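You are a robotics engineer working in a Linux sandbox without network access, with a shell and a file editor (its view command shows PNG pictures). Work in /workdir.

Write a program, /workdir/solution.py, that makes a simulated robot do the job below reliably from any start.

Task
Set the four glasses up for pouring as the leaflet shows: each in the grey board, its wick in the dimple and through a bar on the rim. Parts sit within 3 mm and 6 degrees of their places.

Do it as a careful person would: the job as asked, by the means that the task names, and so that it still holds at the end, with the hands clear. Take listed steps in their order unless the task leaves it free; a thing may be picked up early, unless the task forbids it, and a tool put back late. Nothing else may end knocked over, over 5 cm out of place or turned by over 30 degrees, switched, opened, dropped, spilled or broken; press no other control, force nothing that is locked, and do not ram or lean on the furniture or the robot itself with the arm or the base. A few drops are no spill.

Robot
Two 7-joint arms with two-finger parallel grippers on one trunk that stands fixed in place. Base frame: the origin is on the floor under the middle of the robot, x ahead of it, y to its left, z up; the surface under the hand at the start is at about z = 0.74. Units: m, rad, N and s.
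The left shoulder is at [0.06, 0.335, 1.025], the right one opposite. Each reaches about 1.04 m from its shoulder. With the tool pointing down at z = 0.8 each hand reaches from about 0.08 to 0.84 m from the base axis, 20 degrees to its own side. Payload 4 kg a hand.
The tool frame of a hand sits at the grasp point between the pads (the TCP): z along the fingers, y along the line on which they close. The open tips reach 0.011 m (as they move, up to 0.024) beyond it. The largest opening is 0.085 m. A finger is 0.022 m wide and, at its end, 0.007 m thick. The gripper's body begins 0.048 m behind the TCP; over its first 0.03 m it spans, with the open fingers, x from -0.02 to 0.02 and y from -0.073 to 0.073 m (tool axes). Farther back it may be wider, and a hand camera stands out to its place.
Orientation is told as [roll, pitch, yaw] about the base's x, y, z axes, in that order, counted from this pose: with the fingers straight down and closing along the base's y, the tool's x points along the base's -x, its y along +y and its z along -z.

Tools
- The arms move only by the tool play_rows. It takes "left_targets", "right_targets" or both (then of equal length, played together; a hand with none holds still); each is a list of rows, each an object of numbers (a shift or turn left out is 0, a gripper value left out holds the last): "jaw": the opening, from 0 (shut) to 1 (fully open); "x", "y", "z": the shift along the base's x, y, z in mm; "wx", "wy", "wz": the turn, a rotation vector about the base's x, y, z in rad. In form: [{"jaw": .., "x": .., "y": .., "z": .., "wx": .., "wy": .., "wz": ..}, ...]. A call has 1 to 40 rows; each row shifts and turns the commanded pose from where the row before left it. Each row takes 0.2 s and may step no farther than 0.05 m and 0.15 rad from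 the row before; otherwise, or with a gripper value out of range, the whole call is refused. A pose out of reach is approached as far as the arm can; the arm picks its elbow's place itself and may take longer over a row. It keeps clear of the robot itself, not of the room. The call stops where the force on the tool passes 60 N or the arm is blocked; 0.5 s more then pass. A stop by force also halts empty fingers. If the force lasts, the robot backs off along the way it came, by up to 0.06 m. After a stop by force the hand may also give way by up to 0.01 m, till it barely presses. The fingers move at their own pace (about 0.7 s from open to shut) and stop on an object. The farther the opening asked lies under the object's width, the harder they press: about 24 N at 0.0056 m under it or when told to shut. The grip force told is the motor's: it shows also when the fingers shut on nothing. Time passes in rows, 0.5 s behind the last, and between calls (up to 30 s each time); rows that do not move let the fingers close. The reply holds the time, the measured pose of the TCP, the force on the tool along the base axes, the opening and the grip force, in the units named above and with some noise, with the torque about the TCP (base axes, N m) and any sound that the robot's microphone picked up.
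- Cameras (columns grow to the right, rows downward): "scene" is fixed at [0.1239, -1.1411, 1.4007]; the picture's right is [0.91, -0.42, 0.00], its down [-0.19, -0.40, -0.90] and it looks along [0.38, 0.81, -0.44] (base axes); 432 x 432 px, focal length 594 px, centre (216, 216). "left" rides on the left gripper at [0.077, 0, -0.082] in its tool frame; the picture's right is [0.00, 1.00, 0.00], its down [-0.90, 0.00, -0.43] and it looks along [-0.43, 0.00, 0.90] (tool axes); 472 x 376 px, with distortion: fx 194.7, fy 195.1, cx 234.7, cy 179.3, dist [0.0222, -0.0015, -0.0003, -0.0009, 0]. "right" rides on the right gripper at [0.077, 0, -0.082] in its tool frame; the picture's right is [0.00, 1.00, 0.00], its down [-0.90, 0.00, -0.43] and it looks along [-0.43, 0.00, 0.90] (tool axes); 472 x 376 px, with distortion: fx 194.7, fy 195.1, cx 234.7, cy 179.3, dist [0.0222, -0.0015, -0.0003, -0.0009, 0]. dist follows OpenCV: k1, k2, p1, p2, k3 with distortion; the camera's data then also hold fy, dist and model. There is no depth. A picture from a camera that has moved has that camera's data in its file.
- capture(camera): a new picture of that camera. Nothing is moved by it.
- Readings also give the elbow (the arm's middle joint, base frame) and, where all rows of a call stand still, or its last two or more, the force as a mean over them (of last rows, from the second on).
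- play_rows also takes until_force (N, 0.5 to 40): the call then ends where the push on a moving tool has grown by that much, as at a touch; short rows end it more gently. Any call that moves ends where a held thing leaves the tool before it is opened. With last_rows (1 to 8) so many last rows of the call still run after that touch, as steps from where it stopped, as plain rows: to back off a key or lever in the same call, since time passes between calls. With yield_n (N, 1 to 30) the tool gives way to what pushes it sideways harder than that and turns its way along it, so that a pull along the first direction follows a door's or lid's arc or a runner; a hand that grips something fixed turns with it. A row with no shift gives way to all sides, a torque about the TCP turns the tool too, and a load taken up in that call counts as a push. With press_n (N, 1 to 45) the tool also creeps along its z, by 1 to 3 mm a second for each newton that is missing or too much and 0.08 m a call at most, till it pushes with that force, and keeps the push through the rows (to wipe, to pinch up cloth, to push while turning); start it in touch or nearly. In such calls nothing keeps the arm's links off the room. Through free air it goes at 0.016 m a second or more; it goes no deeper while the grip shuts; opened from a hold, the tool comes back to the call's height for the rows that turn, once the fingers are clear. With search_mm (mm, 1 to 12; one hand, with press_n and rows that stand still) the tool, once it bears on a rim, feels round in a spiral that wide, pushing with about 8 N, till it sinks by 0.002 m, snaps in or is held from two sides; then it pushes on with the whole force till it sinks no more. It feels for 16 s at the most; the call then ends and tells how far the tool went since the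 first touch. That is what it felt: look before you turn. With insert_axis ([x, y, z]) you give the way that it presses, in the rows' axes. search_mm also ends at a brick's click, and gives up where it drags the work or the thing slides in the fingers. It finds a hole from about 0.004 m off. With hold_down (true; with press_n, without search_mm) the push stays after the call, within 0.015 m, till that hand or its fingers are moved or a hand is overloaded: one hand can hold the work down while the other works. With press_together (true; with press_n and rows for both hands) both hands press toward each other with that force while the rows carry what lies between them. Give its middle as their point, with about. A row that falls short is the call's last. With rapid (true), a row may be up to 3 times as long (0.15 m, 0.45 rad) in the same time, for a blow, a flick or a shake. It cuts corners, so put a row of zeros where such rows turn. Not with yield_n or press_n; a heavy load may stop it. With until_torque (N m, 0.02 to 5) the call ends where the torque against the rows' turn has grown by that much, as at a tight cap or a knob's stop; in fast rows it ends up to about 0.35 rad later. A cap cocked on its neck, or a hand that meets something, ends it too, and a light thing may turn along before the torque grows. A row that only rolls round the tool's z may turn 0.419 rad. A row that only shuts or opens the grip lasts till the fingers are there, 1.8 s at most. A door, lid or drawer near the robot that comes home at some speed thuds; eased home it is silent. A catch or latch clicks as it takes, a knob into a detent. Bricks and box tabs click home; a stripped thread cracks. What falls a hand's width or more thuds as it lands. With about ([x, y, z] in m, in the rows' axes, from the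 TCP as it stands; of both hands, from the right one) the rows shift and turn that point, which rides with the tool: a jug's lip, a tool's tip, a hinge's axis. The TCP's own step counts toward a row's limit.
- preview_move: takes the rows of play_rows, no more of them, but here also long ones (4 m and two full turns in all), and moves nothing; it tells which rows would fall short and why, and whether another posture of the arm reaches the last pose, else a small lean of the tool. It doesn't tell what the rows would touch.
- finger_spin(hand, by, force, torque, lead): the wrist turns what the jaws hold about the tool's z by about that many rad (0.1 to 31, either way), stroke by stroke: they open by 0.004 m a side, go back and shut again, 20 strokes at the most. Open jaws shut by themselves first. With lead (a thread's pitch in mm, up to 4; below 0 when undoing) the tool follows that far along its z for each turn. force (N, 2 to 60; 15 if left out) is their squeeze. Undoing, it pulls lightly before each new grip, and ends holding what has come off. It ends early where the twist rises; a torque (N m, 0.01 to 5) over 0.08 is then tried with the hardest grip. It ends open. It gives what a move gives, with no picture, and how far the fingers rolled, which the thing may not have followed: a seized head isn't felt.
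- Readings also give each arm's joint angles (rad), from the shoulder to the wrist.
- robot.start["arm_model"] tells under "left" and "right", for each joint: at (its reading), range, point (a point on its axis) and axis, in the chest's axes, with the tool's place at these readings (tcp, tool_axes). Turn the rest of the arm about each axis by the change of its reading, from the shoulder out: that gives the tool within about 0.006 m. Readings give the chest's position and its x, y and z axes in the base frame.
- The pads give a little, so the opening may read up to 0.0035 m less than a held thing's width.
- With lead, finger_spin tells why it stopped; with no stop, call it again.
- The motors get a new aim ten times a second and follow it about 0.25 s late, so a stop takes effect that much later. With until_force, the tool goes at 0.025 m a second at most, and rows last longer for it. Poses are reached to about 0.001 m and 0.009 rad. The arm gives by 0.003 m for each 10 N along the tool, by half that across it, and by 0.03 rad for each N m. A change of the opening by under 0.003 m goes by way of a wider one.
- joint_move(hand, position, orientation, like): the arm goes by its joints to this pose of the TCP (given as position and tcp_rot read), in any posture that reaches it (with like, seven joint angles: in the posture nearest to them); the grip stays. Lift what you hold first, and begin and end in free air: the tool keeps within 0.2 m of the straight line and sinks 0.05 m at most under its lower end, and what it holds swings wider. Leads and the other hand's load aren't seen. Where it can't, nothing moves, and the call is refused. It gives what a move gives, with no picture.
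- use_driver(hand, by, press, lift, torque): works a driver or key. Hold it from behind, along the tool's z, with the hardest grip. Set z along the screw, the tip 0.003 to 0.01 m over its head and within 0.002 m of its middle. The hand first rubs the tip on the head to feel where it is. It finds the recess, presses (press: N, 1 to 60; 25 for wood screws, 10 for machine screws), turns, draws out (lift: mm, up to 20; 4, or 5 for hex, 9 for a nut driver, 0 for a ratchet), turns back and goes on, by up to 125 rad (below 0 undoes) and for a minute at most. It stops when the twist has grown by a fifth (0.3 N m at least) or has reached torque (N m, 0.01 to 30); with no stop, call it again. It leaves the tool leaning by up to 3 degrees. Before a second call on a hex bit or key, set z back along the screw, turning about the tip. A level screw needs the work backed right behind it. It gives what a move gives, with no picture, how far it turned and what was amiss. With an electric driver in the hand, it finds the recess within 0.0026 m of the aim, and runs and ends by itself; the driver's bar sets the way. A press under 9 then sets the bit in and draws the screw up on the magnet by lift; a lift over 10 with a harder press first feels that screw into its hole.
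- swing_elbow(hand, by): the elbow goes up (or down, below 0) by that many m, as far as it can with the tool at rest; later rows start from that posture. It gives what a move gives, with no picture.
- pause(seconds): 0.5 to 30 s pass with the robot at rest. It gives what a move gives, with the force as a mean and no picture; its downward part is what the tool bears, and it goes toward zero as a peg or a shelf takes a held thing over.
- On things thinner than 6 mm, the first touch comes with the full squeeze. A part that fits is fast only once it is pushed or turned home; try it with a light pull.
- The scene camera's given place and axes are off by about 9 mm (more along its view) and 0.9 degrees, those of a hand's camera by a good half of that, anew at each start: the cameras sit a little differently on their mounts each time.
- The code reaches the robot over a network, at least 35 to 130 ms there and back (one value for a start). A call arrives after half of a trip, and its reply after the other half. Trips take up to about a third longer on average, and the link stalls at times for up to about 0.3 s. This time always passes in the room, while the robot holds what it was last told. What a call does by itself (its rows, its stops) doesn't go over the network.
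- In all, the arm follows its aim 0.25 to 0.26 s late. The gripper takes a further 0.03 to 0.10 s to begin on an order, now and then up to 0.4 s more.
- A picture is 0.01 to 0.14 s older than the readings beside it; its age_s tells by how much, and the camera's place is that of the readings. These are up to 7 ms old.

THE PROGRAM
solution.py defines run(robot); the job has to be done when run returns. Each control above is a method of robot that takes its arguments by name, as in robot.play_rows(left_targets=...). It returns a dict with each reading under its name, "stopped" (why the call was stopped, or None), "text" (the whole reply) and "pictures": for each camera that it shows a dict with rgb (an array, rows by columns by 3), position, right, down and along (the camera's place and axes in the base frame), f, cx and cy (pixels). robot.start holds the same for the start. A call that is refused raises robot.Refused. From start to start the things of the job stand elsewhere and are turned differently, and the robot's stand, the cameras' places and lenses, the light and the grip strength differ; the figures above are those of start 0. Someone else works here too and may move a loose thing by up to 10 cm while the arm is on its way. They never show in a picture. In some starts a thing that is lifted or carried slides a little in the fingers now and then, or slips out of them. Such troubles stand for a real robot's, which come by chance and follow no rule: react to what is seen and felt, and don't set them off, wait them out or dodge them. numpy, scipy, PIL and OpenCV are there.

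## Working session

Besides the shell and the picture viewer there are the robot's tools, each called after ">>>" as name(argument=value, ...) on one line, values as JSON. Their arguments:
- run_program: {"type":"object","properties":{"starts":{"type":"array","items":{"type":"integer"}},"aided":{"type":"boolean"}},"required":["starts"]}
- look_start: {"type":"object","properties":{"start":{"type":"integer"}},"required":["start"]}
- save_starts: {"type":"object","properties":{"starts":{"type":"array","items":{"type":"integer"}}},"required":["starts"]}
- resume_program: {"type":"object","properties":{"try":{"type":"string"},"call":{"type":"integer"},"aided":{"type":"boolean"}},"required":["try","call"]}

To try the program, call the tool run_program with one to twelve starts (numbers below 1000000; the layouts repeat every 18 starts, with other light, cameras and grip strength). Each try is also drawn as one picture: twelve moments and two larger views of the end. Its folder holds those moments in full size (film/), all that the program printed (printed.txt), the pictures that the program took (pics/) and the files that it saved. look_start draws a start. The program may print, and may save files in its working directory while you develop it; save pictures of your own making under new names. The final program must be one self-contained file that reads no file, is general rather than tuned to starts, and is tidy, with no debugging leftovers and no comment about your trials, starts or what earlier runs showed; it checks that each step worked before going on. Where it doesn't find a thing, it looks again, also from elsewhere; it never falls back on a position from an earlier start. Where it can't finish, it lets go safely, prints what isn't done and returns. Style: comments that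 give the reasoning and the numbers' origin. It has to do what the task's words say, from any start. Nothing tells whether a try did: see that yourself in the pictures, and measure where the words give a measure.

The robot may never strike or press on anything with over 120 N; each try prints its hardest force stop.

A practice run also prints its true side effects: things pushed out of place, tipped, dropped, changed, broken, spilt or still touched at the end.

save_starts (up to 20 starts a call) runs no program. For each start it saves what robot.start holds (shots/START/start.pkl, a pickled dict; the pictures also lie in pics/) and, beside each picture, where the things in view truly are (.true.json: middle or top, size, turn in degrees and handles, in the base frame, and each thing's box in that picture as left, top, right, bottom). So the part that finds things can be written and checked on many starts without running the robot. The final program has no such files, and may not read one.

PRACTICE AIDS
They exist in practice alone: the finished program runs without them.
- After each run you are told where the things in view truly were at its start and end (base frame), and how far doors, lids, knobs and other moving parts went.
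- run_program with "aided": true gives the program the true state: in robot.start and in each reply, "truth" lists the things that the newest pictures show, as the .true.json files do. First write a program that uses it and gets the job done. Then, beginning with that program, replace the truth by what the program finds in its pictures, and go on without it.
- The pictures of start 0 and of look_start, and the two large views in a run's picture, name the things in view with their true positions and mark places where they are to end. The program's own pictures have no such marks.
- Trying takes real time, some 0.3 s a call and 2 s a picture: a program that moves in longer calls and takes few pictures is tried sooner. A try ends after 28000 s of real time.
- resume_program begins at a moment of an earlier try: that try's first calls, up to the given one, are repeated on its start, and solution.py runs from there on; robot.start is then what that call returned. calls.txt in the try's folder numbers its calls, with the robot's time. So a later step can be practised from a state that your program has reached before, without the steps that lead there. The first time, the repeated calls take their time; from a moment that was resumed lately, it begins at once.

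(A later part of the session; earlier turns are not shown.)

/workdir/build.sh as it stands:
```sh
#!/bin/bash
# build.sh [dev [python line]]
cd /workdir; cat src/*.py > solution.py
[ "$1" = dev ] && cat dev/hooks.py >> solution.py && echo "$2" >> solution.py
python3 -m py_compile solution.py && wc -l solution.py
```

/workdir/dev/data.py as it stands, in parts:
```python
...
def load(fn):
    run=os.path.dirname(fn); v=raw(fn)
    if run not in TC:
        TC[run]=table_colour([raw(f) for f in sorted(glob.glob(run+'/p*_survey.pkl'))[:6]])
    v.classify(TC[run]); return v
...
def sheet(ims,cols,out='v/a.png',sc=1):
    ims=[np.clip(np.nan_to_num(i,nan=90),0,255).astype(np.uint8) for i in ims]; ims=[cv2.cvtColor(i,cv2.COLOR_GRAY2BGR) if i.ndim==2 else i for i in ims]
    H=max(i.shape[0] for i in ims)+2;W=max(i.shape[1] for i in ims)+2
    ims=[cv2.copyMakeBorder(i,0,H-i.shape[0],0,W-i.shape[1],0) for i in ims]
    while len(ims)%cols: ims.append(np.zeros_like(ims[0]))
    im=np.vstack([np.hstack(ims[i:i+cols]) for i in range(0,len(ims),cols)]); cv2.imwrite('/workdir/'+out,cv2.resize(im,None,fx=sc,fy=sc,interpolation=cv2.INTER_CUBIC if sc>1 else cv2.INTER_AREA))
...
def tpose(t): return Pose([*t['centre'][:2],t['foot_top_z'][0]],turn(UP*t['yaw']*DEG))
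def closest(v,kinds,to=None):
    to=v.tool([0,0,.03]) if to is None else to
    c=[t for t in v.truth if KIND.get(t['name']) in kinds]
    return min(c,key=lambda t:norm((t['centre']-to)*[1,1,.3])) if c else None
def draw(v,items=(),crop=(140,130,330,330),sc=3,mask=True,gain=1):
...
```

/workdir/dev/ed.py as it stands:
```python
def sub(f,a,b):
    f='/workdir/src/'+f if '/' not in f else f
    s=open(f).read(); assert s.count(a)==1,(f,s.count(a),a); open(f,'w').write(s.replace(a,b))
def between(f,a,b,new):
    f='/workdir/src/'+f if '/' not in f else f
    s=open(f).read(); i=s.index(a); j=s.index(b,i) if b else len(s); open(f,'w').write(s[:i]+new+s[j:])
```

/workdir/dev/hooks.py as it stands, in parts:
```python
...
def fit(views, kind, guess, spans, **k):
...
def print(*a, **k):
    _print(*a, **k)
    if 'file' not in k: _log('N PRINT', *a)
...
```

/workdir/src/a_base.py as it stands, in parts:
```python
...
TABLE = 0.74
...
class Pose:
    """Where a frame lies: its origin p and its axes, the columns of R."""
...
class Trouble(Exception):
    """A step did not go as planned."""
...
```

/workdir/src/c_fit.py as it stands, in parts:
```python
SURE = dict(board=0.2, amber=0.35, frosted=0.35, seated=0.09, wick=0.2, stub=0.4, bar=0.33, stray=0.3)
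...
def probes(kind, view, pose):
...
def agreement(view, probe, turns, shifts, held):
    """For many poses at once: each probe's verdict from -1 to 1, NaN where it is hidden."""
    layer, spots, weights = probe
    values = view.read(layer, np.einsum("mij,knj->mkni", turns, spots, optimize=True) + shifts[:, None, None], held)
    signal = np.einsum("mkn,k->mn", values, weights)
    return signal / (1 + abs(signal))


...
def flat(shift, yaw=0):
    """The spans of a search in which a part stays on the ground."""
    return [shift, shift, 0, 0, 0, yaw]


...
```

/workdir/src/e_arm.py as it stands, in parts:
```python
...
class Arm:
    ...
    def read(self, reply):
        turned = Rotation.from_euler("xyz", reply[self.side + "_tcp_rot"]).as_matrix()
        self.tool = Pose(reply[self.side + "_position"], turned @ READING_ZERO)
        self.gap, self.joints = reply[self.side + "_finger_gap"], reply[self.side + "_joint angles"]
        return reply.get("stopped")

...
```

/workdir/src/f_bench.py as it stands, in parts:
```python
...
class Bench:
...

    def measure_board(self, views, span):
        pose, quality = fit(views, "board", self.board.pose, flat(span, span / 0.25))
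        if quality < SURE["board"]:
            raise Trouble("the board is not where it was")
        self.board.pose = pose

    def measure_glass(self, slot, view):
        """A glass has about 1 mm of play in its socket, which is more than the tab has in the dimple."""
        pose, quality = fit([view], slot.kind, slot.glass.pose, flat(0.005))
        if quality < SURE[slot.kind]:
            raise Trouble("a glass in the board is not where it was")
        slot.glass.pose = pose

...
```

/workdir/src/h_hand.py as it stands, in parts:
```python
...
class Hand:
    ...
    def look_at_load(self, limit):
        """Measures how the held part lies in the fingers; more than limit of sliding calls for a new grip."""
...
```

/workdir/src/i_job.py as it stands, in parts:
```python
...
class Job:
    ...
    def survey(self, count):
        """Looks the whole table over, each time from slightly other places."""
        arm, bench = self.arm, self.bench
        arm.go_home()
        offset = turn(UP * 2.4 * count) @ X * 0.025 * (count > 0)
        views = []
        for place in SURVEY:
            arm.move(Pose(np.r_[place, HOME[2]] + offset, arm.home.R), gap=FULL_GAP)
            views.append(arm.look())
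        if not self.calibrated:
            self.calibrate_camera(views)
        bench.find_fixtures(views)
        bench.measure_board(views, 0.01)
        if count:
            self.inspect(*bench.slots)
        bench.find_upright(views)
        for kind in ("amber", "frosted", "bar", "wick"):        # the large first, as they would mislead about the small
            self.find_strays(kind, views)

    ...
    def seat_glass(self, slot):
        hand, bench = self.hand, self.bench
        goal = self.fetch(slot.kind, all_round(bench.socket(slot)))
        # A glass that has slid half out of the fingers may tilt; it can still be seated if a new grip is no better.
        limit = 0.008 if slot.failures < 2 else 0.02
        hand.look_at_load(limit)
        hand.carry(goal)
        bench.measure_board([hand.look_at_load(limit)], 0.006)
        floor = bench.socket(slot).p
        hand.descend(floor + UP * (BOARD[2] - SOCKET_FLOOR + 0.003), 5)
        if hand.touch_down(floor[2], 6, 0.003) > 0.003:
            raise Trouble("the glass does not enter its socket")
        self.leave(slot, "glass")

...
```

```bash
cd /workdir; cat src/g_plan.py src/h_hand.py
```

```text
# ------------------------------------------------------------------------------ grasps and ways

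class Grasp:
    """The tool's pose in a part's frame, the part's width there, and the opening to come with."""

    def __init__(self, point, pad, azimuth, lean, width, opening, roll=0):
        """The grasp puts the point pad of the tool frame on the part's point. Its angles are in degrees."""
        R = attitude(azimuth * DEG, lean * DEG, roll * DEG)
        self.tool, self.width, self.opening = Pose(np.array(point) - R @ pad, R), width, opening


def grasps(kind):
    """Ways to hold an upright part so that the camera sees it and it can be put in its place."""
    if kind in ORDER:
        # Deep enough to bear a slide, with the tips clear of the board. A strong lean adds reach.
        return [Grasp([0, 0, 0.039], [0, 0, 0.008], azimuth, lean, GLASS[0], 0.075)
                for azimuth in range(0, 360, 15) for lean in (15, 25, 35, 45, 55, 65)]
    if kind == "wick":
        # The tips stay above the glass's rim. With more lean, the fingers would hide the tab.
        return [Grasp([0, 0, 0.081], [0.004, 0, 0.012], azimuth, 15, WICK[0], 0.03) for azimuth in range(0, 360, 15)]
    found = []
    for azimuth, lean in itertools.product((0, 90, 180, 270), (15, 25, 35)):
        # By its sides, the tips must stay above the rim; by its ends they pass outside the glass.
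        width, behind, height = (BAR[0], 0.006, 0.004) if azimuth % 180 else (BAR[1], 0.009, 0.0075)
        corner = turn(UP * azimuth * DEG) @ [-behind, 0, height]
        found.append(Grasp(corner, [-0.011, 0, fingertip(width)], azimuth, lean, width, width + 0.016))
    return found


def stray_grasps(kind):
    """Ways to hold a part that lies anyhow. A quarter turn about the closing line rights it or brings that nearer."""
    if kind in ORDER:
        return [Grasp([0, 0, height], [0, 0, 0.008], azimuth, lean, GLASS[0], 0.07)
                for height in (0.035, 0.047) for azimuth in range(0, 360, 30) for lean in range(-180, 180, 15)]
    if kind == "wick":
        # Near the tab, a lying wick's stem is 5 mm over the table; the tips' corner passes 3.3 mm beyond its axis.
        leans = np.array([lean for lean in range(-135, 136, 15) if abs(lean) >= 45])
        beyond = (0.0033 - 0.011 * abs(np.cos(leans * DEG))) / abs(np.sin(leans * DEG))
        lying = [Grasp([0, 0, height], [0, 0, fingertip(0) - depth], azimuth, lean, WICK[0], 0.018)
                 for height in (0.035, 0.05, 0.065, 0.08, 0.088) for azimuth in (0, 180)
                 for lean, depth in zip(leans, beyond)]
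        leaning = [Grasp([0, 0, 0.08], [0, 0, 0.016], azimuth, lean, WICK[0], 0.022)
                   for azimuth in range(0, 360, 30) for lean in range(-45, 46, 15)]
        # Close beside the board or the rest, there is only room to pinch the tab, 3 mm above the stem's axis.
        tabs = [Grasp([0, 0, TAB / 2], [aside, 0, fingertip(0) + 0.003], azimuth, 0, TAB, 0.014, roll)
                for aside in (0, -0.008, 0.008) for azimuth in (90, 270) for roll in (-90, 90)]
        return lying + leaning + tabs
    # With the bar's middle 2.5 mm beyond the tips, these clear the table at a lean of 45 degrees either way.
    ends = [Grasp([0, 0, BAR[2] / 2], [0, 0, fingertip(BAR[0]) + 0.0025], azimuth, lean, BAR[0], FULL_GAP)
            for azimuth in (90, 270) for lean in range(-180, 180, 15)]
    sides = [Grasp([along, 0, 0.0105], [0, 0, fingertip(BAR[1]) - 0.001], azimuth, lean, BAR[1], 0.03)
             for along in (0, -0.025, 0.025) for azimuth in (0, 180) for lean in range(-180, 180, 15)]
    # One that lies on its side and is hemmed in can still be pinched by its top and underside, between the feet.
    flats = [Grasp([along, 0, 0.0105], [0, 0, fingertip(0) - 0.005], azimuth, lean, BAR[2] - BAR_FEET, 0.022, roll)
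             for along in (0, -0.013, 0.013) for azimuth in (0, 180) for roll in (-90, 90) for lean in (-15, 0, 15)]
    return ends + sides + flats


class Planner:
    """Judges poses of one arm's hand among the given things."""

    def __init__(self, arm, things):
        self.arm, self.relief = arm, Relief(things)

    def strain(self, pose, grasp):
        """How awkward it is to hold a part at that pose; infinite where the hand would not reach or would touch.

        A millimetre less of clearance counts like 5 degrees of lean or 33 degrees of azimuth.
        """
        tool = pose @ grasp.tool
        azimuth, lean, roll = angles(tool.R) / DEG
        in_travel = -100 < azimuth < 200 and abs(roll) < 30 and abs(lean) < 66
        if in_travel and FOLDED < self.arm.stretch(tool.shifted(UP * 0.06)) < REACH:
            points = tool(hand_points(grasp.opening))
            for margin in (0.018, 0.012, 0.008, 0.004):
                if self.relief.lift(points, margin) < -0.001:
                    return (0.018 - margin) * 1000 + 0.03 * abs(azimuth) + 0.2 * abs(lean - 15) + 0.2 * abs(roll)
        return np.inf

    def easiest_goal(self, grasp, goals, origin):
        """Cost and goal. 10 cm more of carrying count like 3 mm less of clearance."""
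        options = [(self.strain(goal, grasp) + 30 * norm(goal.p - origin), goal) for goal in goals]
        return min(options, key=cost_of, default=(np.inf, None))

    def plan(self, thing, choices, goals, at_goal):
        """The cost of the easiest way to take a part to one of the goals, with its grasp and that goal."""
        best = (np.inf, None, None)
        for cost, grasp in sorted(((self.strain(thing.pose, grasp), grasp) for grasp in choices), key=cost_of):
            if cost >= best[0]:
                break
            more, goal = at_goal.easiest_goal(grasp, goals, thing.pose.p)
            if cost + more < best[0]:
                best = (cost + more, grasp, goal)
        return best

    def righting_goals(self, thing, choices, spots):
        """Sets of goals for a stray part, best first: upright, then one more grasp away from upright, then two.

        Failing that, it is put down as it lies, and then falls flat.
        """
        spins = (0,) if thing.kind == "bar" else (0, np.pi)       # a round part may lie either side up
        lying = [turn(UP * yaw * DEG) @ lie @ turn(UP * spin)
                 for yaw in range(0, 360, 30) for lie in LIES[thing.kind][1:] for spin in spins]
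        goals = [all_round(Pose(spot)) for spot in spots]
        yield sum(goals, [])
        for _ in range(2):
            options = []
            for number, spot in enumerate(spots):
                onward = [(self.easiest_goal(grasp, goals[number], spot)[0], grasp) for grasp in choices]
                onward = [option for option in onward if option[0] < np.inf]
                for pose in (grounded(thing.kind, spot, R) for R in lying):
                    cost = min((more + self.strain(pose, grasp) for more, grasp in onward), default=np.inf)
                    options.append((cost, number, pose))
            # Only the easiest are kept, as the part will not come to lie exactly as planned.
            options = sorted((option for option in options if option[0] < np.inf), key=cost_of)[:40]
            goals = [[pose for _, at, pose in options if at == number] for number in range(len(spots))]
            yield sum(goals, [])
        yield [grounded(thing.kind, spot, pose.R) for spot in spots for pose in all_round(thing.pose)]

    def righting_move(self, thing, spots):
        """The grasp and goal of the first move toward standing on one of the spots, or None."""
        choices = stray_grasps(thing.kind)
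        choices_now = [grasp for grasp in choices if self.strain(thing.pose, grasp) < np.inf]
        for goals in self.righting_goals(thing, choices, spots) if choices_now else ():
            cost, grasp, goal = self.plan(thing, choices_now, goals, self)
            if cost < np.inf:
                return grasp, goal
        return None


def cost_of(option):
    return option[0]


def all_round(pose):
    """The pose, turned about the vertical in steps of 15 degrees."""
    return [Pose(pose.p, turn(UP * yaw * DEG) @ pose.R) for yaw in range(0, 360, 15)]


def arch(way, points, relief, clearance):
    """Lifts a way so that the points pass that far clear of everything, rising and sinking only once."""
    lifts = ndimage.maximum_filter1d([max(0, relief.lift(pose(points), 0.016) + clearance) for pose in way], 3)
    heights = lifts + [pose.p[2] for pose in way]
    heights = np.minimum(np.maximum.accumulate(heights), np.maximum.accumulate(heights[::-1])[::-1])
    return [Pose([*pose.p[:2], height], pose.R) for pose, height in zip(way, heights)]


# ------------------------------------------------------------------------------- handling parts

# Where the right hand can lean far to all sides, and where both hands reach.
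WORK_PLACES = dict(right=(0.62, -0.25), left=(0.55, 0.0))


class Hand:
    """Moves among the things on the bench, and picks up, carries and puts down one part at a time."""

    def __init__(self, arm, bench):
        self.arm, self.bench = arm, bench
        self.held = self.grasp = self.in_hand = None

    @property
    def foot(self):
        """Where the held part's foot is."""
        return self.arm.tool(self.in_hand.p)

    def planner(self, *but):
        return Planner(self.arm, self.bench.things(*but))

    def righting_move(self, thing):
        """Considers a dozen spots, 45 mm apart, round this hand's work place."""
        spots = []
        for spot in self.bench.free_spots(thing, np.r_[WORK_PLACES[self.arm.side], TABLE]):
            if len(spots) < 12 and all(norm(spot - other) > 0.045 for other in spots):
                spots.append(spot)
        return self.planner(thing).righting_move(thing, spots)

    def way_to(self, goal, gap):
        """Poses that lead to goal, or to as low above it as is safe.

        A load goes low, and round things rather than over them, so that it would fall little and on nothing.
        """
        start = self.arm.tool
        relief, points = Relief(self.bench.things(self.held)), hand_points(round(max(gap or 0, self.arm.gap), 3))
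        detours = [(0.5, 0)]
        if self.held:
            points = np.vstack([points] + [self.in_hand(piece) for piece in pieces(self.held.kind)])
            detours = itertools.product((0.3, 0.8), (0, -0.06, 0.06, -0.12, 0.12))
        across = np.cross(UP, goal.p - start.p) / (norm((goal.p - start.p)[:2]) + 0.02)
        ways = []
        for share, aside in detours:
            via = between(start, goal, share).shifted(across * aside)
            if self.held:
                via.p[2] = min(start.p[2], goal.p[2])
            # A load may slide by almost 3 cm before it leaves the fingers.
            way = arch([start] + course(start, via, 0.015) + course(via, goal, 0.015), points, relief,
                       0.03 if self.held else 0.02)
            places = np.array([pose.p for pose in way])
            cells = tuple(cell_of(places).T)
            if aside == 0 or (self.bench.room[cells][1:-1].min() > 0.03 and max(map(self.arm.stretch, way)) < REACH):
                over_things = np.mean(relief.within(0.02)[cells] > TABLE + 0.001)
                ways.append((places[:, 2].mean() + 0.06 * over_things + 0.2 * abs(aside), way))
        return min(ways, key=cost_of)[1]

    def travel(self, goal, gap=None):
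        """The arm picks its own posture, and may wind itself against a joint's stop; going home unwinds it."""
        for unwind in (False, True):
            if unwind:
                self.arm.go_home()
            way = self.way_to(goal, gap)
            self.arm.move(*way, gap=gap)
            if norm(self.arm.tool.p - way[-1].p) > 0.006:
                self.arm.move(way[-1])
            if norm(self.arm.tool.p - way[-1].p) < 0.008:
                return
        raise Trouble("the arm fell short of its goal")

    def look_from(self, eye, azimuth=0, lean=LOOKING_DOWN):
        """A picture from that place, or from as near as the arm reaches."""
        arm, R = self.arm, attitude(azimuth, lean)
        tool = Pose(eye - R @ CAMERA, R)
        while not FOLDED < arm.stretch(tool) < REACH - 0.01:
            inward = (arm.shoulder - tool(-UP * WRIST)) * [0.01, 0.01, 0]
            tool = tool.shifted(inward * np.sign(arm.stretch(tool) - FOLDED))
        self.travel(tool)
        return arm.look()

    def refind(self, thing, span):
        """Measures a part anew from where the hand stands, and tells how far it has moved."""
        if self.arm.table_colour is None:       # the left hand goes by what the right camera has just measured
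            return 0
        spans = flat(span, 0.2 if thing.kind == "bar" or thing.astray else 0)
        pose, quality = fit([self.arm.look()], thing.kind, thing.pose, spans, model=stray_probes if thing.astray else probes)
        if quality < SURE["stray" if thing.astray else thing.kind]:
            raise Trouble(f"the {NAMES[thing.kind]} is not where it was")
        before, thing.pose = thing.middle, pose
        return norm(thing.middle - before)

    def pick(self, thing, grasp):
        """Someone may move the part at any time, so it is measured from above and again between the fingers."""
        arm, name = self.arm, NAMES[thing.kind]
        self.travel((thing.pose @ grasp.tool).shifted(UP * 0.06), gap=grasp.opening)
        # A stray part's height is known to 6 mm only, so it seems to shift as the camera moves.
        steady, span = 0.008 if thing.astray else 0.004, 0.008 if thing.kind == "wick" else 0.012
        if self.refind(thing, span) > steady and self.refind(thing, span) > 0.4 * steady:
            raise Trouble(f"the {name} is being moved")
        target = thing.pose @ grasp.tool
        arm.move(Pose([*target.p[:2], arm.tool.p[2]], target.R))
        if arm.move(target.shifted(UP * 0.002), touch=5):
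            raise Trouble(f"the fingers met something on their way to the {name}")
        if self.refind(thing, 0.003 if thing.astray else span) > steady:
            raise Trouble(f"the {name} is being moved")
        arm.steer(np.zeros(3), (thing.pose @ grasp.tool).p)
        arm.grip(0)
        # The closing fingers centre and square the part between them.
        planned = grasp.tool.inverse()
        self.held, self.grasp = thing, grasp
        self.in_hand = Pose(arm.tool.inverse()(thing.pose.p) * [1, 0, 1] + planned.p * Y, planned.R)
        self.check_hold()
        # A glass weighs 1 N. What takes much more is caught somewhere, or is something else.
        if arm.shift(UP * 0.025, step=0.008, touch=6 if thing.astray else None):
            self.held = None
            arm.move(target)
            arm.grip(grasp.opening)
            raise Trouble(f"the {name} does not come free")
        self.check_hold()

    def holding(self):
        """Shut on nothing, the opening reads 0."""
        return self.held and self.arm.gap > 0.4 * min(self.grasp.width, WICK[0])

    def check_hold(self):
        """The pads give, so the opening reads up to 3.5 mm under the part's width."""
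        if not (self.holding() and -0.004 < self.arm.gap - self.grasp.width < 0.003):
            raise Trouble(f"the {NAMES[self.held.kind]} is not held as it should be")

    def look_at_load(self, limit):
        """Measures how the held part lies in the fingers; more than limit of sliding calls for a new grip."""
        self.check_hold()
        view, kind = self.arm.look(), self.held.kind
        expected = view.tool @ self.in_hand
        if kind in ORDER:
            pose, quality = fit([view], kind, expected.shifted(-UP * 0.006), [0.005, 0.001, 0.012, 0, 0, 0], held=True)
        elif kind == "wick":
            # Tab and bar are too small to tell their distance, so a slide downward shows as a shift across.
            pose, quality = fit([view], kind, expected, [0.006, 0.003, 0, 0, 0, 0], held=True)
        else:
            pose, quality = fit([view], kind, expected, [0.006, 0, 0, 0, 0, 0], held=True, model=outline_probes)
        if quality < SURE[kind]:
            raise Trouble(f"the {NAMES[kind]} has shifted in the fingers")
        if kind != "bar":       # a bar was measured better while it lay on the table
            self.in_hand = view.tool.inverse() @ pose
        if norm(pose.p - expected.p) > limit:
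            raise Trouble(f"the {NAMES[kind]} has slid in the fingers")
        return view

    def carry(self, pose):
        self.travel(pose @ self.in_hand.inverse())
        self.check_hold()

    def descend(self, foot, force):
        """Brings the held part's foot over that point and down to it, where nothing should be in its way."""
        self.arm.steer(self.in_hand.p, np.r_[foot[:2], self.foot[2]])
        if self.arm.shift(foot - self.foot, step=0.004, touch=force):
            raise Trouble(f"the {NAMES[self.held.kind]} met something on its way down")
        self.arm.steer(self.in_hand.p, foot)

    def touch_down(self, height, force, step):
        """Lowers the held part till it touches, and tells how far above height its foot then seems to be."""
        if not self.arm.shift(UP * (height - 0.012 - self.foot[2]), step=step, touch=force):
            raise Trouble(f"the {NAMES[self.held.kind]} meets no ground")
        self.check_hold()
        return self.foot[2] - height

    def release(self):
        """Opens by 4 mm a side, which fits between neighbours, and rises clear."""
        self.held.pose = self.arm.tool @ self.in_hand
        self.arm.grip(min(self.grasp.width + 0.008, FULL_GAP))
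        self.held = None
        self.arm.shift(UP * 0.055)

    def put_on_table(self, goal):
        """Lowers the load till it touches, wherever it may have slid to in the fingers."""
        thing = self.held
        self.travel(goal @ self.in_hand.inverse())
        self.arm.shift(UP * (TABLE - self.arm.tool.p[2]), step=0.002, touch=2.5)
        self.release()
        thing.pose = goal

    def let_go(self):
        """Frees the hand after trouble: a part that is still held goes to the nearest free spot of the table."""
        if self.held:
            self.arm.rest()     # fingers that have lost their load need this long to shut
        if self.holding():
            lie = Pose(R=(self.arm.tool @ self.in_hand).R)
            height = -lie(np.vstack(pieces(self.held.kind)))[:, 2].min()
            goals = [goal for spot in self.bench.free_spots(self.held, self.foot)[:20]
                     for goal in all_round(lie.shifted(spot + UP * height))]
            cost, goal = self.planner(self.held).easiest_goal(self.grasp, goals, self.foot)
            try:
                if cost < np.inf:
                    self.put_on_table(goal)
            except Trouble as trouble:
                print("Setback:", trouble)
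        if self.holding():
            self.arm.shift(UP * (TABLE - self.arm.tool.p[2]), step=0.003, touch=3)
            self.release()
        self.held = None
```

```bash
cd /workdir; cat dev/hooks.py dev/data.py dev/st.sh dev/lg.sh dev/ed.py; ls runs
```

```text
# ---- development hooks ----
import pickle as _pk, time as _t
np.set_printoptions(precision=1, suppress=True, linewidth=200)
_S = dict(n=0, truth=[], tag='x', log=None, last={})
_KIND = {'amber glass': 'amber', 'frosted glass': 'frosted', 'tabbed wick': 'wick', 'wick bar': 'bar', 'pouring board': 'board', 'wick rest': 'rest', 'leaflet': 'leaflet'}
def _log(*a):
    if _S['log'] is None: _S['log'] = open('log.txt', 'w')
    print(*a, file=_S['log'], flush=True)
def _held(o):
    j = _S.get('job'); j = j and j.hand
    if not (j and j.held and o.get('truth')): return ''
    mid = (Pose(o['right_position'], Rotation.from_euler('xyz', o['right_tcp_rot']).as_matrix() @ np.diag([-1., 1, -1])) @ j.in_hand)(UP * j.held.size[2] / 2)
    ts = [t for t in o['truth'] if _KIND.get(t['name']) == j.held.kind]
    if not ts: return ''
    t = min(ts, key=lambda t: norm(t['centre'] - mid))
    return f"HELD {j.held.kind} {(t['centre'] - mid) * 1e3} tilt {t['tilt']}"
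_init = Job.__init__
def _init2(self, robot): _init(self, robot); _S['job'] = self
Job.__init__ = _init2
class _Robot:
    def __init__(s, r): s.r = r; s.start = r.start; s.Refused = r.Refused; s.o = r.start; s.calls = 0
    def __getattr__(s, name):
        def call(**k):
            import sys
            o = getattr(s.r, name)(**k); s.calls += 1
            if name == 'capture':
                fr = sys._getframe(1); arm = fr.f_locals.get('self'); fr = fr.f_back
                while fr.f_code.co_name in ('look_from', '<listcomp>', 'look', '<genexpr>'): fr = fr.f_back
                _S['n'] += 1; _S['truth'] = o.get('truth', [])
                d = {**s.o, **o, 'mount': np.r_[arm.mount.p, Rotation.from_matrix(arm.mount.R).as_rotvec()]}; d.pop('arm_model', None)
                _pk.dump(d, open(f"p{_S['n']:03d}_{fr.f_code.co_name}.pkl", 'wb'))
                _log(f" pic {_S['n']} {fr.f_code.co_name} call {s.calls}")
            else:
                s.o = o
                if name != 'pause':
                    if 'left_targets' in k or k.get('hand') == 'left':
                        _log(f"   #{s.calls} LEFT {name[:5]} t={o['time']} {np.array(o['left_position'])*1e3} gap={o['left_finger_gap']*1e3:.1f} F={o['left_contact_force']} J={np.array(o['left_joint angles'])}", (o['stopped'] or '')[:60]); return o
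                    n = len(k.get('right_targets', []))
                    R = Rotation.from_euler('xyz', o['right_tcp_rot']).as_matrix() @ np.diag([-1., 1, -1])
                    _log(f"   #{s.calls} {name[:5]} n={n} t={o['time']} {np.array(o['right_position'])*1e3} {angles(R)/DEG} gap={o['right_finger_gap']*1e3:.1f} F={o['right_contact_force']} J={np.array(o['right_joint angles'])}", (o['stopped'] or '')[:60], 'cmd', np.sum([[r.get(a, 0) for a in 'xyz'] for r in k.get('right_targets', [{}])], 0), _held(o))
            return o
        return call
_fit = fit
def fit(views, kind, guess, spans, **k):
    import sys
    pose, q = _fit(views, kind, guess, spans, **k)
    if _S.get('quiet'): return pose, q
    fr = sys._getframe(1)
    while fr.f_code.co_name[0] == '<': fr = fr.f_back
    ts = [t for t in _S['truth'] if _KIND.get(t['name']) == kind]; e = ''
    if ts:
        mid = pose(UP * SIZES[kind][2] / 2); t = min(ts, key=lambda t: norm(t['centre'] - mid))
        e = f"err {(mid - t['centre'])*1e3} ttilt {t['tilt']}" + (f" dyaw {wrap(pose.yaw/DEG-t['yaw'],180):.1f}" if kind in ('bar', 'board') else '')
    _log(f"N {fr.f_code.co_name} {kind} {pose.p*1e3} tilt {pose.tilt/DEG:.0f} d={norm(pose.p-guess.p)*1e3:.1f} q={q:.2f}", e)
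    return pose, q
def _wrap(cls, name, text):
    f = getattr(cls, name)
    def g(s, *a, **k):
        r = f(s, *a, **k); _log('N', name, text(s, r, *a)); return r
    setattr(cls, name, g)
_wrap(Hand, 'touch_down', lambda s, r, *a: f'{s.held.kind} {r*1e3:.1f}')
_wrap(Arm, 'rub', lambda s, r, *a: f'{a} {s.tool.p*1e3}')
_pick = Hand.pick
def _pick2(s, thing, grasp):
    _log('N plan', thing.kind, thing.pose.p * 1e3, angles((thing.pose @ grasp.tool).R) / DEG, grasp.width); return _pick(s, thing, grasp)
Hand.pick = _pick2
_print = print
def print(*a, **k):
    _print(*a, **k)
    if 'file' not in k: _log('N PRINT', *a)
_run = run
def run(robot):
    t = _t.process_time()
    try: _run(_Robot(robot))
    finally: _log('cpu', _t.process_time() - t)
_fs = fit_stray
def fit_stray(views, kind, guesses):
    _S['quiet'] = True
    try: pose, q = _fs(views, kind, guesses)
    finally: _S['quiet'] = False
    if pose is not None:
        t = Thing(kind, settle(kind, pose)); ts = [u for u in _S['truth'] if _KIND.get(u['name']) == kind]; e = ''
        if ts:
            u = min(ts, key=lambda u: norm(u['centre'] - t.middle)); e = f"err {(t.middle - u['centre'])*1e3} ttilt {u['tilt']}"
        _log(f"N stray {kind} {t.middle*1e3} tilt {pose.tilt/DEG:.0f}->{t.pose.tilt/DEG:.0f} z {np.round(pose.R[:,2]*10)} q={q:.2f}", e)
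    else: _log('N stray', kind, 'no guesses')
    return pose, q
_wrap(Bench, 'hunches', lambda s, r, *a: f"{a[1]} {len(r)} {Thing(a[1], r[0]).middle*1e3 if r else ''}")
_put = Hand.put_on_table
def _put2(s, goal):
    _log('N put', s.held.kind, goal.p * 1e3, f'tilt {goal.tilt/DEG:.0f}', angles((goal @ s.in_hand.inverse()).R) / DEG); return _put(s, goal)
Hand.put_on_table = _put2
# deliberate drops, to practise the recovery
DROPS = {}; SHARE = 1.1
_carry = Hand.carry
def _carry2(s, pose):
    k = 'glass' if s.held.kind in ORDER else s.held.kind
    n = _S.setdefault('carries', {}); n[k] = n.get(k, 0) + 1
    if n[k] in DROPS.get(k, ()) and s.arm.robot.start['time'] == 0:
        rng = np.random.default_rng(int(s.arm.robot.start['pictures']['right']['rgb'].sum()) + n[k])
        way = s.way_to(pose @ s.in_hand.inverse(), None); share = min(1, rng.uniform(0, SHARE)); i = max(1, int(share * len(way)))
        s.arm.move(*way[:i]); _log('N DROP', s.held.kind, f'{share:.2f}', s.foot * 1e3); r = s.arm.robot
        try: s.arm.move(*(way[i:i + 4] + way[min(i + 3, len(way) - 1):][:1] * 2), gap=min(FULL_GAP, s.arm.gap + .012))
        except Trouble: pass
        s.arm.rest(); s.arm.shift(UP * .06); s.arm.grip(0)
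        _log('N DROPPED at call', r.calls); s.check_hold()
    return _carry(s, pose)
Hand.carry = _carry2
_survey = Job.survey
def _survey2(s, count): return _survey(s, count + (s.arm.robot.start['time'] > 0))
Job.survey = _survey2

# scatter scenario: drop several parts at once, then recover
SCATTER = None
_fill = Job.fill_slots
def _fill2(s):
    if not SCATTER: return _fill(s)
    if _S.get('scattered') or s.arm.robot.start['time'] > 0:
        if any(s.bench.missing(k) for k in COUNTS) or any(t.astray for t in s.bench.loose): raise Trouble('strays left')
        return
    _S['scattered'] = True; h, b = s.hand, s.bench
    rng = np.random.default_rng(int(s.arm.robot.start['pictures']['right']['rgb'].sum()))
    for kind, where, tip in SCATTER:
        try:
            parts = [t for t in b.loose if t.kind == kind and not t.astray and not hasattr(t, 'done')]
            if where == 'board': p = b.board.pose([rng.uniform(-.15, .15), rng.uniform(-.05, .05), 0])
            else:
                spots = b.free_spots(Thing('amber', Pose()), np.array([.62, rng.uniform(-.45, .05), TABLE]))[:12]; p = spots[rng.integers(len(spots))]
            if where == 'lay':
                goals = [grounded(kind, p, turn(UP * rng.uniform(0, 7)) @ turn(Y * np.pi / 2) @ turn(UP * sp)) for _ in range(3) for sp in np.arange(12) * np.pi / 6]
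                plans = [(*h.planner(part).plan(part, [g for g in stray_grasps(kind) if angles(g.tool.R)[1] > 0], goals, h.planner(part)), part) for part in parts]
                cost, grasp, goal, part = min(plans, key=lambda e: e[0])
                if not grasp: raise Trouble('no lay plan')
                h.pick(part, grasp); h.put_on_table(goal); part.done = True; _log('N DROP lay', kind, goal.R[:, 2] * 10); continue
            goals = all_round(Pose(p + UP * .05))
            plans = [(*h.planner(part).plan(part, grasps(kind), goals, h.planner(part)), part) for part in parts]
            cost, grasp, goal, part = min(plans, key=lambda e: e[0]); h.pick(part, grasp)
            tool = goal @ h.in_hand.inverse(); a = angles(tool.R); a[0] += rng.uniform(-.5, .5)
            if kind == 'bar': a[2] += tip * DEG
            else: a[1] += tip * DEG
            try: h.travel(Pose(tool.p, attitude(*a)))
            except Trouble: pass
            _log('N DROP', kind, where, tip, h.foot * 1e3)
            s.arm.robot.play_rows(right_targets=[dict(jaw=min(1, s.arm.gap / FULL_GAP + .3))]); s.arm.rest(); s.arm.shift(UP * .06)
            part.pose = Pose(p); part.done = True; h.held = None
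        except Trouble as e: _log('N scatter trouble', e); h.let_go()
    _log('N DROPPED at call', s.arm.robot.calls); raise Trouble('scattered')
Job.fill_slots = _fill2

import sys,glob,pickle,os
import numpy as np
G=globals()
for f in sorted(glob.glob('/workdir/src/[a-d]_*.py')): exec(compile(open(f).read(),f,'exec'),G)
np.set_printoptions(precision=2,suppress=True,linewidth=220)
MOUNTS={'007_start0':[5.19,-5.2,-2.95,15.26,3.21,5.43],'007_start11':[0.13,2.2,-5.4,-4.56,-7.45,0.1],'007_start13':[-0.7,2.41,-0.68,-3.85,10.99,4.59],'007_start15':[1.28,2.53,2.21,7.56,9.05,3.42],'007_start16':[2.74,-1.83,8.89,-6.95,4.68,-8.94],'007_start6':[4.27,4.,10.95,7.35,4.35,4.12],'006_start1':[-1.07,-4.57,-6.13,-7.19,-4.68,3.84]}
TC={}
def raw(fn):
    d=pickle.load(open(fn,'rb')); run=fn.split('/')[-2]; m=np.array(d.get('mount') if 'mount' in d else np.array(MOUNTS[run])*1e-3); side=list(d['pictures'])[0]
    tool=Pose(d[side+'_position'],Rotation.from_euler('xyz',d[side+'_tcp_rot']).as_matrix()@np.diag([-1.,1,-1]))
    v=View(d['pictures'][side],tool,d[side+'_finger_gap'],Pose(m[:3],turn(m[3:]))); v.truth=d.get('truth',[]); v.name=run+'/'+os.path.basename(fn)[:-4]; v.d=d; return v
def load(fn):
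    run=os.path.dirname(fn); v=raw(fn)
    if run not in TC:
        TC[run]=table_colour([raw(f) for f in sorted(glob.glob(run+'/p*_survey.pkl'))[:6]])
    v.classify(TC[run]); return v
def files(run,*tags): return sorted(sum([glob.glob(f'/workdir/runs/{run}/p*_{t}.pkl') for t in tags],[]))
def sheet(ims,cols,out='v/a.png',sc=1):
    ims=[np.clip(np.nan_to_num(i,nan=90),0,255).astype(np.uint8) for i in ims]; ims=[cv2.cvtColor(i,cv2.COLOR_GRAY2BGR) if i.ndim==2 else i for i in ims]
    H=max(i.shape[0] for i in ims)+2;W=max(i.shape[1] for i in ims)+2
    ims=[cv2.copyMakeBorder(i,0,H-i.shape[0],0,W-i.shape[1],0) for i in ims]
    while len(ims)%cols: ims.append(np.zeros_like(ims[0]))
    im=np.vstack([np.hstack(ims[i:i+cols]) for i in range(0,len(ims),cols)]); cv2.imwrite('/workdir/'+out,cv2.resize(im,None,fx=sc,fy=sc,interpolation=cv2.INTER_CUBIC if sc>1 else cv2.INTER_AREA))
def paint(v):
    l=v.layers; return sum(l[k][...,None]*np.array(c) for k,c in dict(table=(40,70,40),board=(255,60,0),wood=(0,230,230),amber=(0,0,255),frosted=(255,200,255)).items())

KIND={'amber glass':'amber','frosted glass':'frosted','tabbed wick':'wick','wick bar':'bar','pouring board':'board','wick rest':'rest','leaflet':'leaflet'}
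def tpose(t): return Pose([*t['centre'][:2],t['foot_top_z'][0]],turn(UP*t['yaw']*DEG))
def closest(v,kinds,to=None):
    to=v.tool([0,0,.03]) if to is None else to
    c=[t for t in v.truth if KIND.get(t['name']) in kinds]
    return min(c,key=lambda t:norm((t['centre']-to)*[1,1,.3])) if c else None
def draw(v,items=(),crop=(140,130,330,330),sc=3,mask=True,gain=1):
    x0,y0,x1,y1=crop; im=cv2.resize(np.clip(v.rgb[y0:y1,x0:x1,::-1]*gain,0,255),None,fx=sc,fy=sc,interpolation=cv2.INTER_CUBIC).clip(0,255).astype(np.uint8).copy()
    if mask:
        m=cv2.resize(v.hidden[y0:y1,x0:x1].astype(np.uint8),None,fx=sc,fy=sc,interpolation=cv2.INTER_NEAREST)
        cv2.drawContours(im,cv2.findContours(m,cv2.RETR_LIST,cv2.CHAIN_APPROX_NONE)[0],-1,(255,128,0),1)
    for P,col in items:
        for u in (v.pixels(np.asarray(P)).reshape(-1,2)-[x0,y0]+.5)*sc-.5: cv2.circle(im,tuple(int(round(a)) for a in u),1,col,-1)
    cv2.putText(im,v.name[4:],(3,12),0,.45,(0,255,0),1); return im
#!/bin/bash
for r in "$@"; do echo "== $r"; grep -n "^N" /workdir/runs/$r/log.txt | grep "stray\|hunch\|DROP\|PRINT\|put\|plan\|trouble" | grep -v "Not done" | cut -c1-150 | sed 's/  */ /g; s/:N / /; s/\[ /[/g'; done
#!/bin/bash
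# lg.sh run pattern before after [nth]
n=$(grep -n "$2" /workdir/runs/$1/log.txt | cut -d: -f1 | sed -n "${5:-1}p")
sed -n "$((n-$3>0?n-$3:1)),$((n+$4))p" /workdir/runs/$1/log.txt | grep -v " pic " | sed -E 's/J=\[[^]]*\]//; s/play_ n=//; s/stopped.*changed/STOP/; s/ +/ /g' | cut -c1-190
def sub(f,a,b):
    f='/workdir/src/'+f if '/' not in f else f
    s=open(f).read(); assert s.count(a)==1,(f,s.count(a),a); open(f,'w').write(s.replace(a,b))
def between(f,a,b,new):
    f='/workdir/src/'+f if '/' not in f else f
    s=open(f).read(); i=s.index(a); j=s.index(b,i) if b else len(s); open(f,'w').write(s[:i]+new+s[j:])
002_start13
003_start4
004_start4
005_start1
006_start1
007_start0
007_start11
007_start13
007_start15
007_start16
007_start6
008_start2
008_start6
009_start10
009_start12
009_start14
009_start17
009_start24
009_start3
009_start5
009_start7
009_start8
009_start9
010_start8
011_start8
012_start12
013_start6
014_start10
014_start12
014_start6
014_start8
015_start10
015_start12
015_start6
015_start8
016_start12
017_start0
017_start1
017_start2
017_start3
018_start4
018_start5
018_start7
019_start7
020_start11
020_start13
020_start9
021_start14
021_start16
022_start101
022_start102
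022_start103
022_start104
023_start101
023_start102
023_start104
024_start5
025_start1
025_start2
025_start21
026_start1
027_start1
028_start19
028_start20
028_start22
029_start22
029_start33
029_start35
```

```bash
cd /workdir; for r in runs/02[4-9]*; do echo "== $r"; grep "N measure_board" $r/log.txt 2>/dev/null | sed -E 's/N measure_board board \[[^]]*\] tilt 0 //; s/ttilt [0-9.]+//; s/ +/ /g' | head -12; done | cut -c1-100 | head -120
```

```text
== runs/024_start5
d=0.8 q=0.58 err [0.5 0.6 0.5] dyaw 0.0
== runs/025_start1
d=0.6 q=0.57 err [-0. 0.6 0.5] dyaw -0.0
d=0.6 q=0.57 err [0.3 0.5 0.5] dyaw -0.0
d=1.5 q=0.43 err [-1.1 -0.1 0.5] dyaw 0.2
d=1.1 q=0.44 err [-0.3 0.7 0.5] dyaw 0.0
d=0.8 q=0.45 err [-0.2 -0.1 0.5] dyaw 0.1
d=1.2 q=0.50 err [0.1 1.1 0.5] dyaw 0.1
d=0.7 q=0.53 err [0.4 0.6 0.5] dyaw 0.0
d=0.9 q=0.53 err [0.5 0.8 0.5] dyaw 0.0
d=0.9 q=0.53 err [0.3 0.8 0.5] dyaw -0.0
d=1.0 q=0.53 err [0.3 1. 0.5] dyaw 0.0
d=0.3 q=0.52 err [0.3 0.1 0.5] dyaw 0.1
d=0.5 q=0.53 err [0.4 0.4 0.5] dyaw 0.1
== runs/025_start2
d=1.0 q=0.58 err [0.1 1. 0.5] dyaw 0.1
d=0.8 q=0.48 err [0.1 0.3 0.5] dyaw 0.1
d=0.8 q=0.45 err [-0.1 -0.6 0.5] dyaw 0.2
d=1.0 q=0.46 err [-0. 0.5 0.5] dyaw 0.0
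d=0.3 q=0.46 err [-0.1 0.7 0.5] dyaw 0.2
d=1.1 q=0.55 err [0.3 1. 0.5] dyaw 0.0
d=0.6 q=0.54 err [0.4 0.4 0.5] dyaw 0.1
d=1.1 q=0.54 err [0.3 1. 0.5] dyaw 0.0
d=0.8 q=0.55 err [0.3 1.2 0.5] dyaw 0.0
d=1.0 q=0.54 err [0.2 1.1 0.5] dyaw 0.0
d=1.6 q=0.55 err [0.5 0.5 0.5] dyaw -0.1
d=1.3 q=0.50 err [0.5 1.1 0.5] dyaw -0.1
== runs/025_start21
d=2.0 q=0.58 err [-0. 0. 0.5] dyaw 0.0
d=0.9 q=0.37 err [-0.8 -0.5 0.5] dyaw 0.1
d=0.6 q=0.39 err [-0.2 -0.8 0.5] dyaw 0.0
d=1.9 q=0.55 err [-0.1 -0.2 0.5] dyaw 0.0
d=1.8 q=0.44 err [-0.5 -1.9 0.5] dyaw -0.0
d=0.8 q=0.44 err [-0.4 -2.7 0.5] dyaw 0.1
d=2.1 q=0.52 err [0.1 0.1 0.5] dyaw 0.1
d=2.0 q=0.52 err [ 0. -0.1 0.5] dyaw 0.0
d=2.2 q=0.52 err [0.2 0.3 0.5] dyaw 0.0
d=2.0 q=0.52 err [0. 0.4 0.5] dyaw 0.0
d=2.2 q=0.53 err [0.2 0.2 0.5] dyaw 0.0
d=2.0 q=0.53 err [-0. 0. 0.5] dyaw 0.0
== runs/026_start1
d=0.3 q=0.54 err [0.1 0.3 0.5] dyaw -0.0
d=0.4 q=0.54 err [0.4 0.1 0.5] dyaw 0.1
d=0.4 q=0.53 err [0.2 0.4 0.5] dyaw 0.0
d=0.9 q=0.54 err [0.3 0.8 0.5] dyaw -0.0
== runs/027_start1
d=0.5 q=0.54 err [0.3 0.4 0.5] dyaw 0.0
d=0.4 q=0.53 err [0.3 0.2 0.5] dyaw 0.1
== runs/028_start19
d=1.5 q=0.56 err [0.2 0.6 0.5] dyaw -0.0
d=0.7 q=0.42 err [-0.5 0.2 0.5] dyaw 0.0
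d=0.7 q=0.42 err [-0.2 -0.4 0.5] dyaw 0.1
d=0.2 q=0.41 err [-0.1 -0.6 0.5] dyaw 0.1
d=1.8 q=0.47 err [0.2 1.2 0.5] dyaw 0.0
d=1.3 q=0.52 err [0.2 0.7 0.5] dyaw 0.0
d=0.4 q=0.52 err [0.3 0.2 0.5] dyaw -0.1
d=1.3 q=0.52 err [0.2 0.7 0.5] dyaw -0.0
d=0.6 q=0.52 err [0.3 0.5 0.5] dyaw -0.0
d=0.5 q=0.53 err [0.2 0.4 0.5] dyaw -0.0
d=0.7 q=0.52 err [0.3 0.6 0.5] dyaw -0.0
d=0.4 q=0.52 err [0.2 0.4 0.5] dyaw -0.1
== runs/028_start20
d=0.7 q=0.58 err [ 0.4 -0.6 0.5] dyaw -0.0
d=0.8 q=0.42 err [-0.4 -0.5 0.5] dyaw -0.1
d=1.7 q=0.40 err [ 0.2 -2.1 0.5] dyaw -0.0
d=1.0 q=0.44 err [ 0.2 -1.1 0.5] dyaw -0.1
d=0.8 q=0.45 err [ 0.1 -0.3 0.5] dyaw 0.0
d=0.8 q=0.54 err [ 0.5 -0.6 0.5] dyaw 0.1
d=1.0 q=0.53 err [ 0.7 -0.7 0.5] dyaw 0.0
d=0.8 q=0.53 err [ 0.5 -0.6 0.5] dyaw -0.0
d=2.5 q=0.53 err [ 0.5 -0. 0.5] dyaw 0.0
d=0.3 q=0.53 err [ 0.2 -0.3 0.5] dyaw 0.0
== runs/028_start22
d=0.4 q=0.57 err [0.3 0.3 0.5] dyaw -0.1
d=0.7 q=0.43 err [-0.2 -0.2 0.5] dyaw 0.1
d=1.1 q=0.42 err [0. 0.9 0.5] dyaw -0.0
d=0.7 q=0.45 err [-0. 0.1 0.5] dyaw 0.0
d=2.5 q=0.55 err [0.4 0.8 0.5] dyaw 0.0
d=0.7 q=0.55 err [0.5 0.6 0.5] dyaw -0.0
d=0.7 q=0.54 err [0.5 0.5 0.5] dyaw 0.0
d=2.6 q=0.55 err [0.5 0.9 0.5] dyaw -0.0
d=0.7 q=0.55 err [0.2 0.6 0.5] dyaw -0.1
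d=0.7 q=0.55 err [0.4 0.5 0.5] dyaw 0.0
d=2.4 q=0.55 err [0.4 0.2 0.5] dyaw 0.0
d=1.1 q=0.55 err [0.3 1. 0.5] dyaw -0.0
== runs/029_start22
d=0.4 q=0.57 err [0. 0.4 0.5] dyaw -0.0
d=0.7 q=0.44 err [-0.3 -0.3 0.5] dyaw 0.1
d=1.1 q=0.44 err [-0.2 0.8 0.5] dyaw -0.0
d=1.0 q=0.43 err [ 0. -0.2 0.5] dyaw -0.0
d=2.3 q=0.55 err [0.3 0.5 0.5] dyaw 0.0
d=0.9 q=0.49 err [0. 1.3 0.5] dyaw 0.0
== runs/029_start33
d=0.9 q=0.56 err [0.9 0.2 0.5] dyaw -0.1
d=0.8 q=0.47 err [ 0.3 -0.4 0.5] dyaw 0.1
d=0.3 q=0.45 err [ 0.5 -0.2 0.5] dyaw -0.0
d=0.7 q=0.50 err [ 0.5 -0.8 0.5] dyaw 0.0
d=0.4 q=0.48 err [ 0.2 -1.2 0.5] dyaw -0.2
== runs/029_start35
d=2.3 q=0.59 err [ 0.3 -0. 0.5] dyaw 0.1
d=0.8 q=0.44 err [-0.3 -0.5 0.5] dyaw 0.1
d=0.6 q=0.44 err [ 0.2 -0.9 0.5] dyaw 0.0
d=0.8 q=0.45 err [ 0.4 -1.7 0.5] dyaw -0.1
d=4.5 q=0.40 err [ 0.2 -6.2 0.5] dyaw 0.2
d=2.4 q=0.56 err [0.4 0.2 0.5] dyaw -0.0
d=0.6 q=0.47 err [0.3 0.7 0.5] dyaw -0.2
```

```bash
cd /workdir; grep -n "measure_board\|pic .* look_at_load\|PRINT" runs/029_start35/log.txt | head -40 | cut -c1-150
```

```text
29:N measure_board board [ 680.3 -220.   740. ] tilt 0 d=2.3 q=0.59 err [ 0.3 -0.   0.5] ttilt 0 dyaw 0.1
58: pic 15 look_at_load call 55
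61: pic 16 look_at_load call 58
63:N measure_board board [ 679.7 -220.5  740. ] tilt 0 d=0.8 q=0.44 err [-0.3 -0.5  0.5] ttilt 0 dyaw 0.1
90: pic 21 look_at_load call 86
93: pic 22 look_at_load call 89
95:N measure_board board [ 680.2 -220.9  740. ] tilt 0 d=0.6 q=0.44 err [ 0.2 -0.9  0.5] ttilt 0 dyaw 0.0
132: pic 27 look_at_load call 126
135: pic 28 look_at_load call 129
137:N measure_board board [ 680.4 -221.7  740. ] tilt 0 d=0.8 q=0.45 err [ 0.4 -1.7  0.5] ttilt 0 dyaw -0.1
166: pic 33 look_at_load call 157
169: pic 34 look_at_load call 160
171:N measure_board board [ 680.2 -226.2  740. ] tilt 0 d=4.5 q=0.40 err [ 0.2 -6.2  0.5] ttilt 0 dyaw 0.2
178:N PRINT Setback: the glass does not enter its socket
198:N measure_board board [ 680.4 -219.8  740. ] tilt 0 d=2.4 q=0.56 err [0.4 0.2 0.5] ttilt 0 dyaw -0.0
249: pic 51 look_at_load call 229
252: pic 52 look_at_load call 232
254:N measure_board board [ 680.3 -219.3  740. ] tilt 0 d=0.6 q=0.47 err [0.3 0.7 0.5] ttilt 0 dyaw -0.2
281: pic 57 look_at_load call 258
315: pic 62 look_at_load call 287
356: pic 67 look_at_load call 324
387: pic 72 look_at_load call 350
423: pic 77 look_at_load call 381
462: pic 82 look_at_load call 416
499: pic 87 look_at_load call 449
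535: pic 92 look_at_load call 481
587:N PRINT All four glasses are set up.
```

```bash
cd /workdir; export OMP_NUM_THREADS=1; cat > dev/tboard.py <<'E'
exec(open('/workdir/dev/data.py').read())
ims=[]
for n in (16,22,28,34,52):
    v=load(f'/workdir/runs/029_start35/p{n:03d}_look_at_load.pkl')
    t=closest(v,['board']); P=tpose(t); P.p[2]=TABLE
    pr=probes('board',v,P)[0]
    verd=agreement(v,pr,P.R[None],P.p[None],False)[0]
    pts=P(pr[1].mean(0))
    ims.append(draw(v,[(pts[verd>.3],(0,255,0)),(pts[verd<=.3],(0,0,255)),(pts[np.isnan(verd)],(255,0,0))],crop=(0,0,472,376),sc=1))
    sc=[]
    for s in np.arange(-8,9,1)*1e-3:
        Q=P@Pose([s,0,0]); verd=agreement(v,pr,Q.R[None],Q.p[None],False); sc.append(np.nansum(verd)/max(np.isfinite(verd).sum(),.5*verd.size))
    print(n,np.array(sc))
sheet(ims,3)
E
python3 dev/tboard.py
```

```text
16 [0.35 0.35 0.36 0.36 0.36 0.37 0.4  0.42 0.43 0.44 0.43 0.41 0.37 0.35 0.34 0.34 0.34]
22 [0.35 0.35 0.35 0.34 0.34 0.34 0.36 0.41 0.44 0.44 0.43 0.39 0.35 0.33 0.32 0.33 0.33]
28 [0.43 0.43 0.43 0.42 0.43 0.43 0.44 0.44 0.44 0.44 0.44 0.43 0.42 0.41 0.41 0.42 0.42]
34 [0.36 0.36 0.36 0.37 0.37 0.38 0.38 0.38 0.38 0.38 0.38 0.38 0.38 0.39 0.39 0.39 0.38]
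52 [0.36 0.37 0.37 0.39 0.4  0.41 0.43 0.44 0.45 0.45 0.43 0.42 0.41 0.41 0.4  0.4  0.4 ]
```

View /workdir/v/a.png

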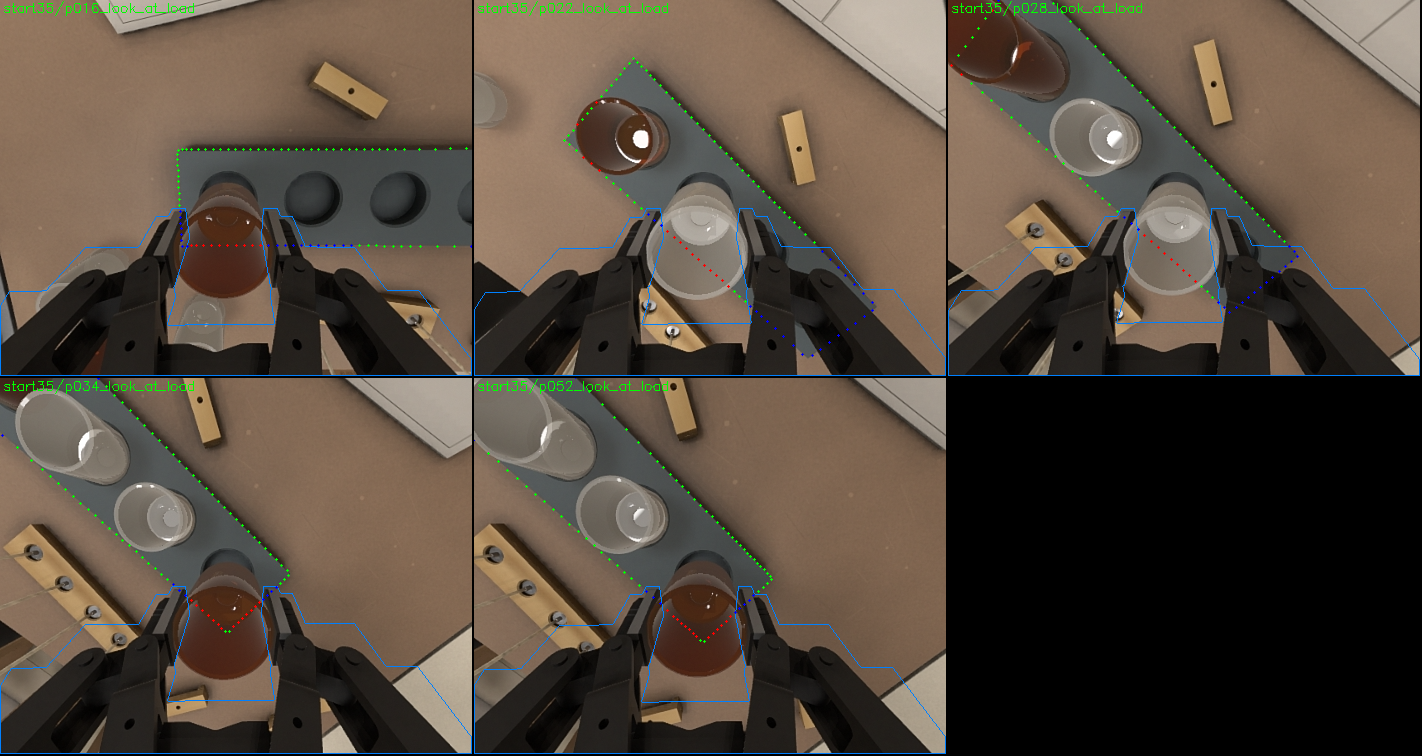

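```bash
cd /workdir; export OMP_NUM_THREADS=1; cp -r src old/src_029; python3 - <<'E'
exec(open('dev/ed.py').read())
between('f_bench.py','    def measure_board','    def measure_glass','''    def measure_board(self, views):
        self.board.pose = fit(views, "board", self.board.pose, flat(0.01, 0.04))[0]
        self.check_board(views)

    def check_board(self, views):
        """A single view may not show the board's ends, so it can confirm the board's place but not improve on it."""
        if fit(views, "board", self.board.pose, flat(0.001))[1] < SURE["board"]:
            raise Trouble("the board is not where it was")

''')
sub('i_job.py','bench.measure_board(views, 0.01)','bench.measure_board(views)')
sub('i_job.py','bench.measure_board([hand.look_at_load(limit)], 0.006)','bench.check_board([hand.look_at_load(limit)])')
E
./build.sh dev "ROUNDS = 8"
```

```text
1619 solution.py
```

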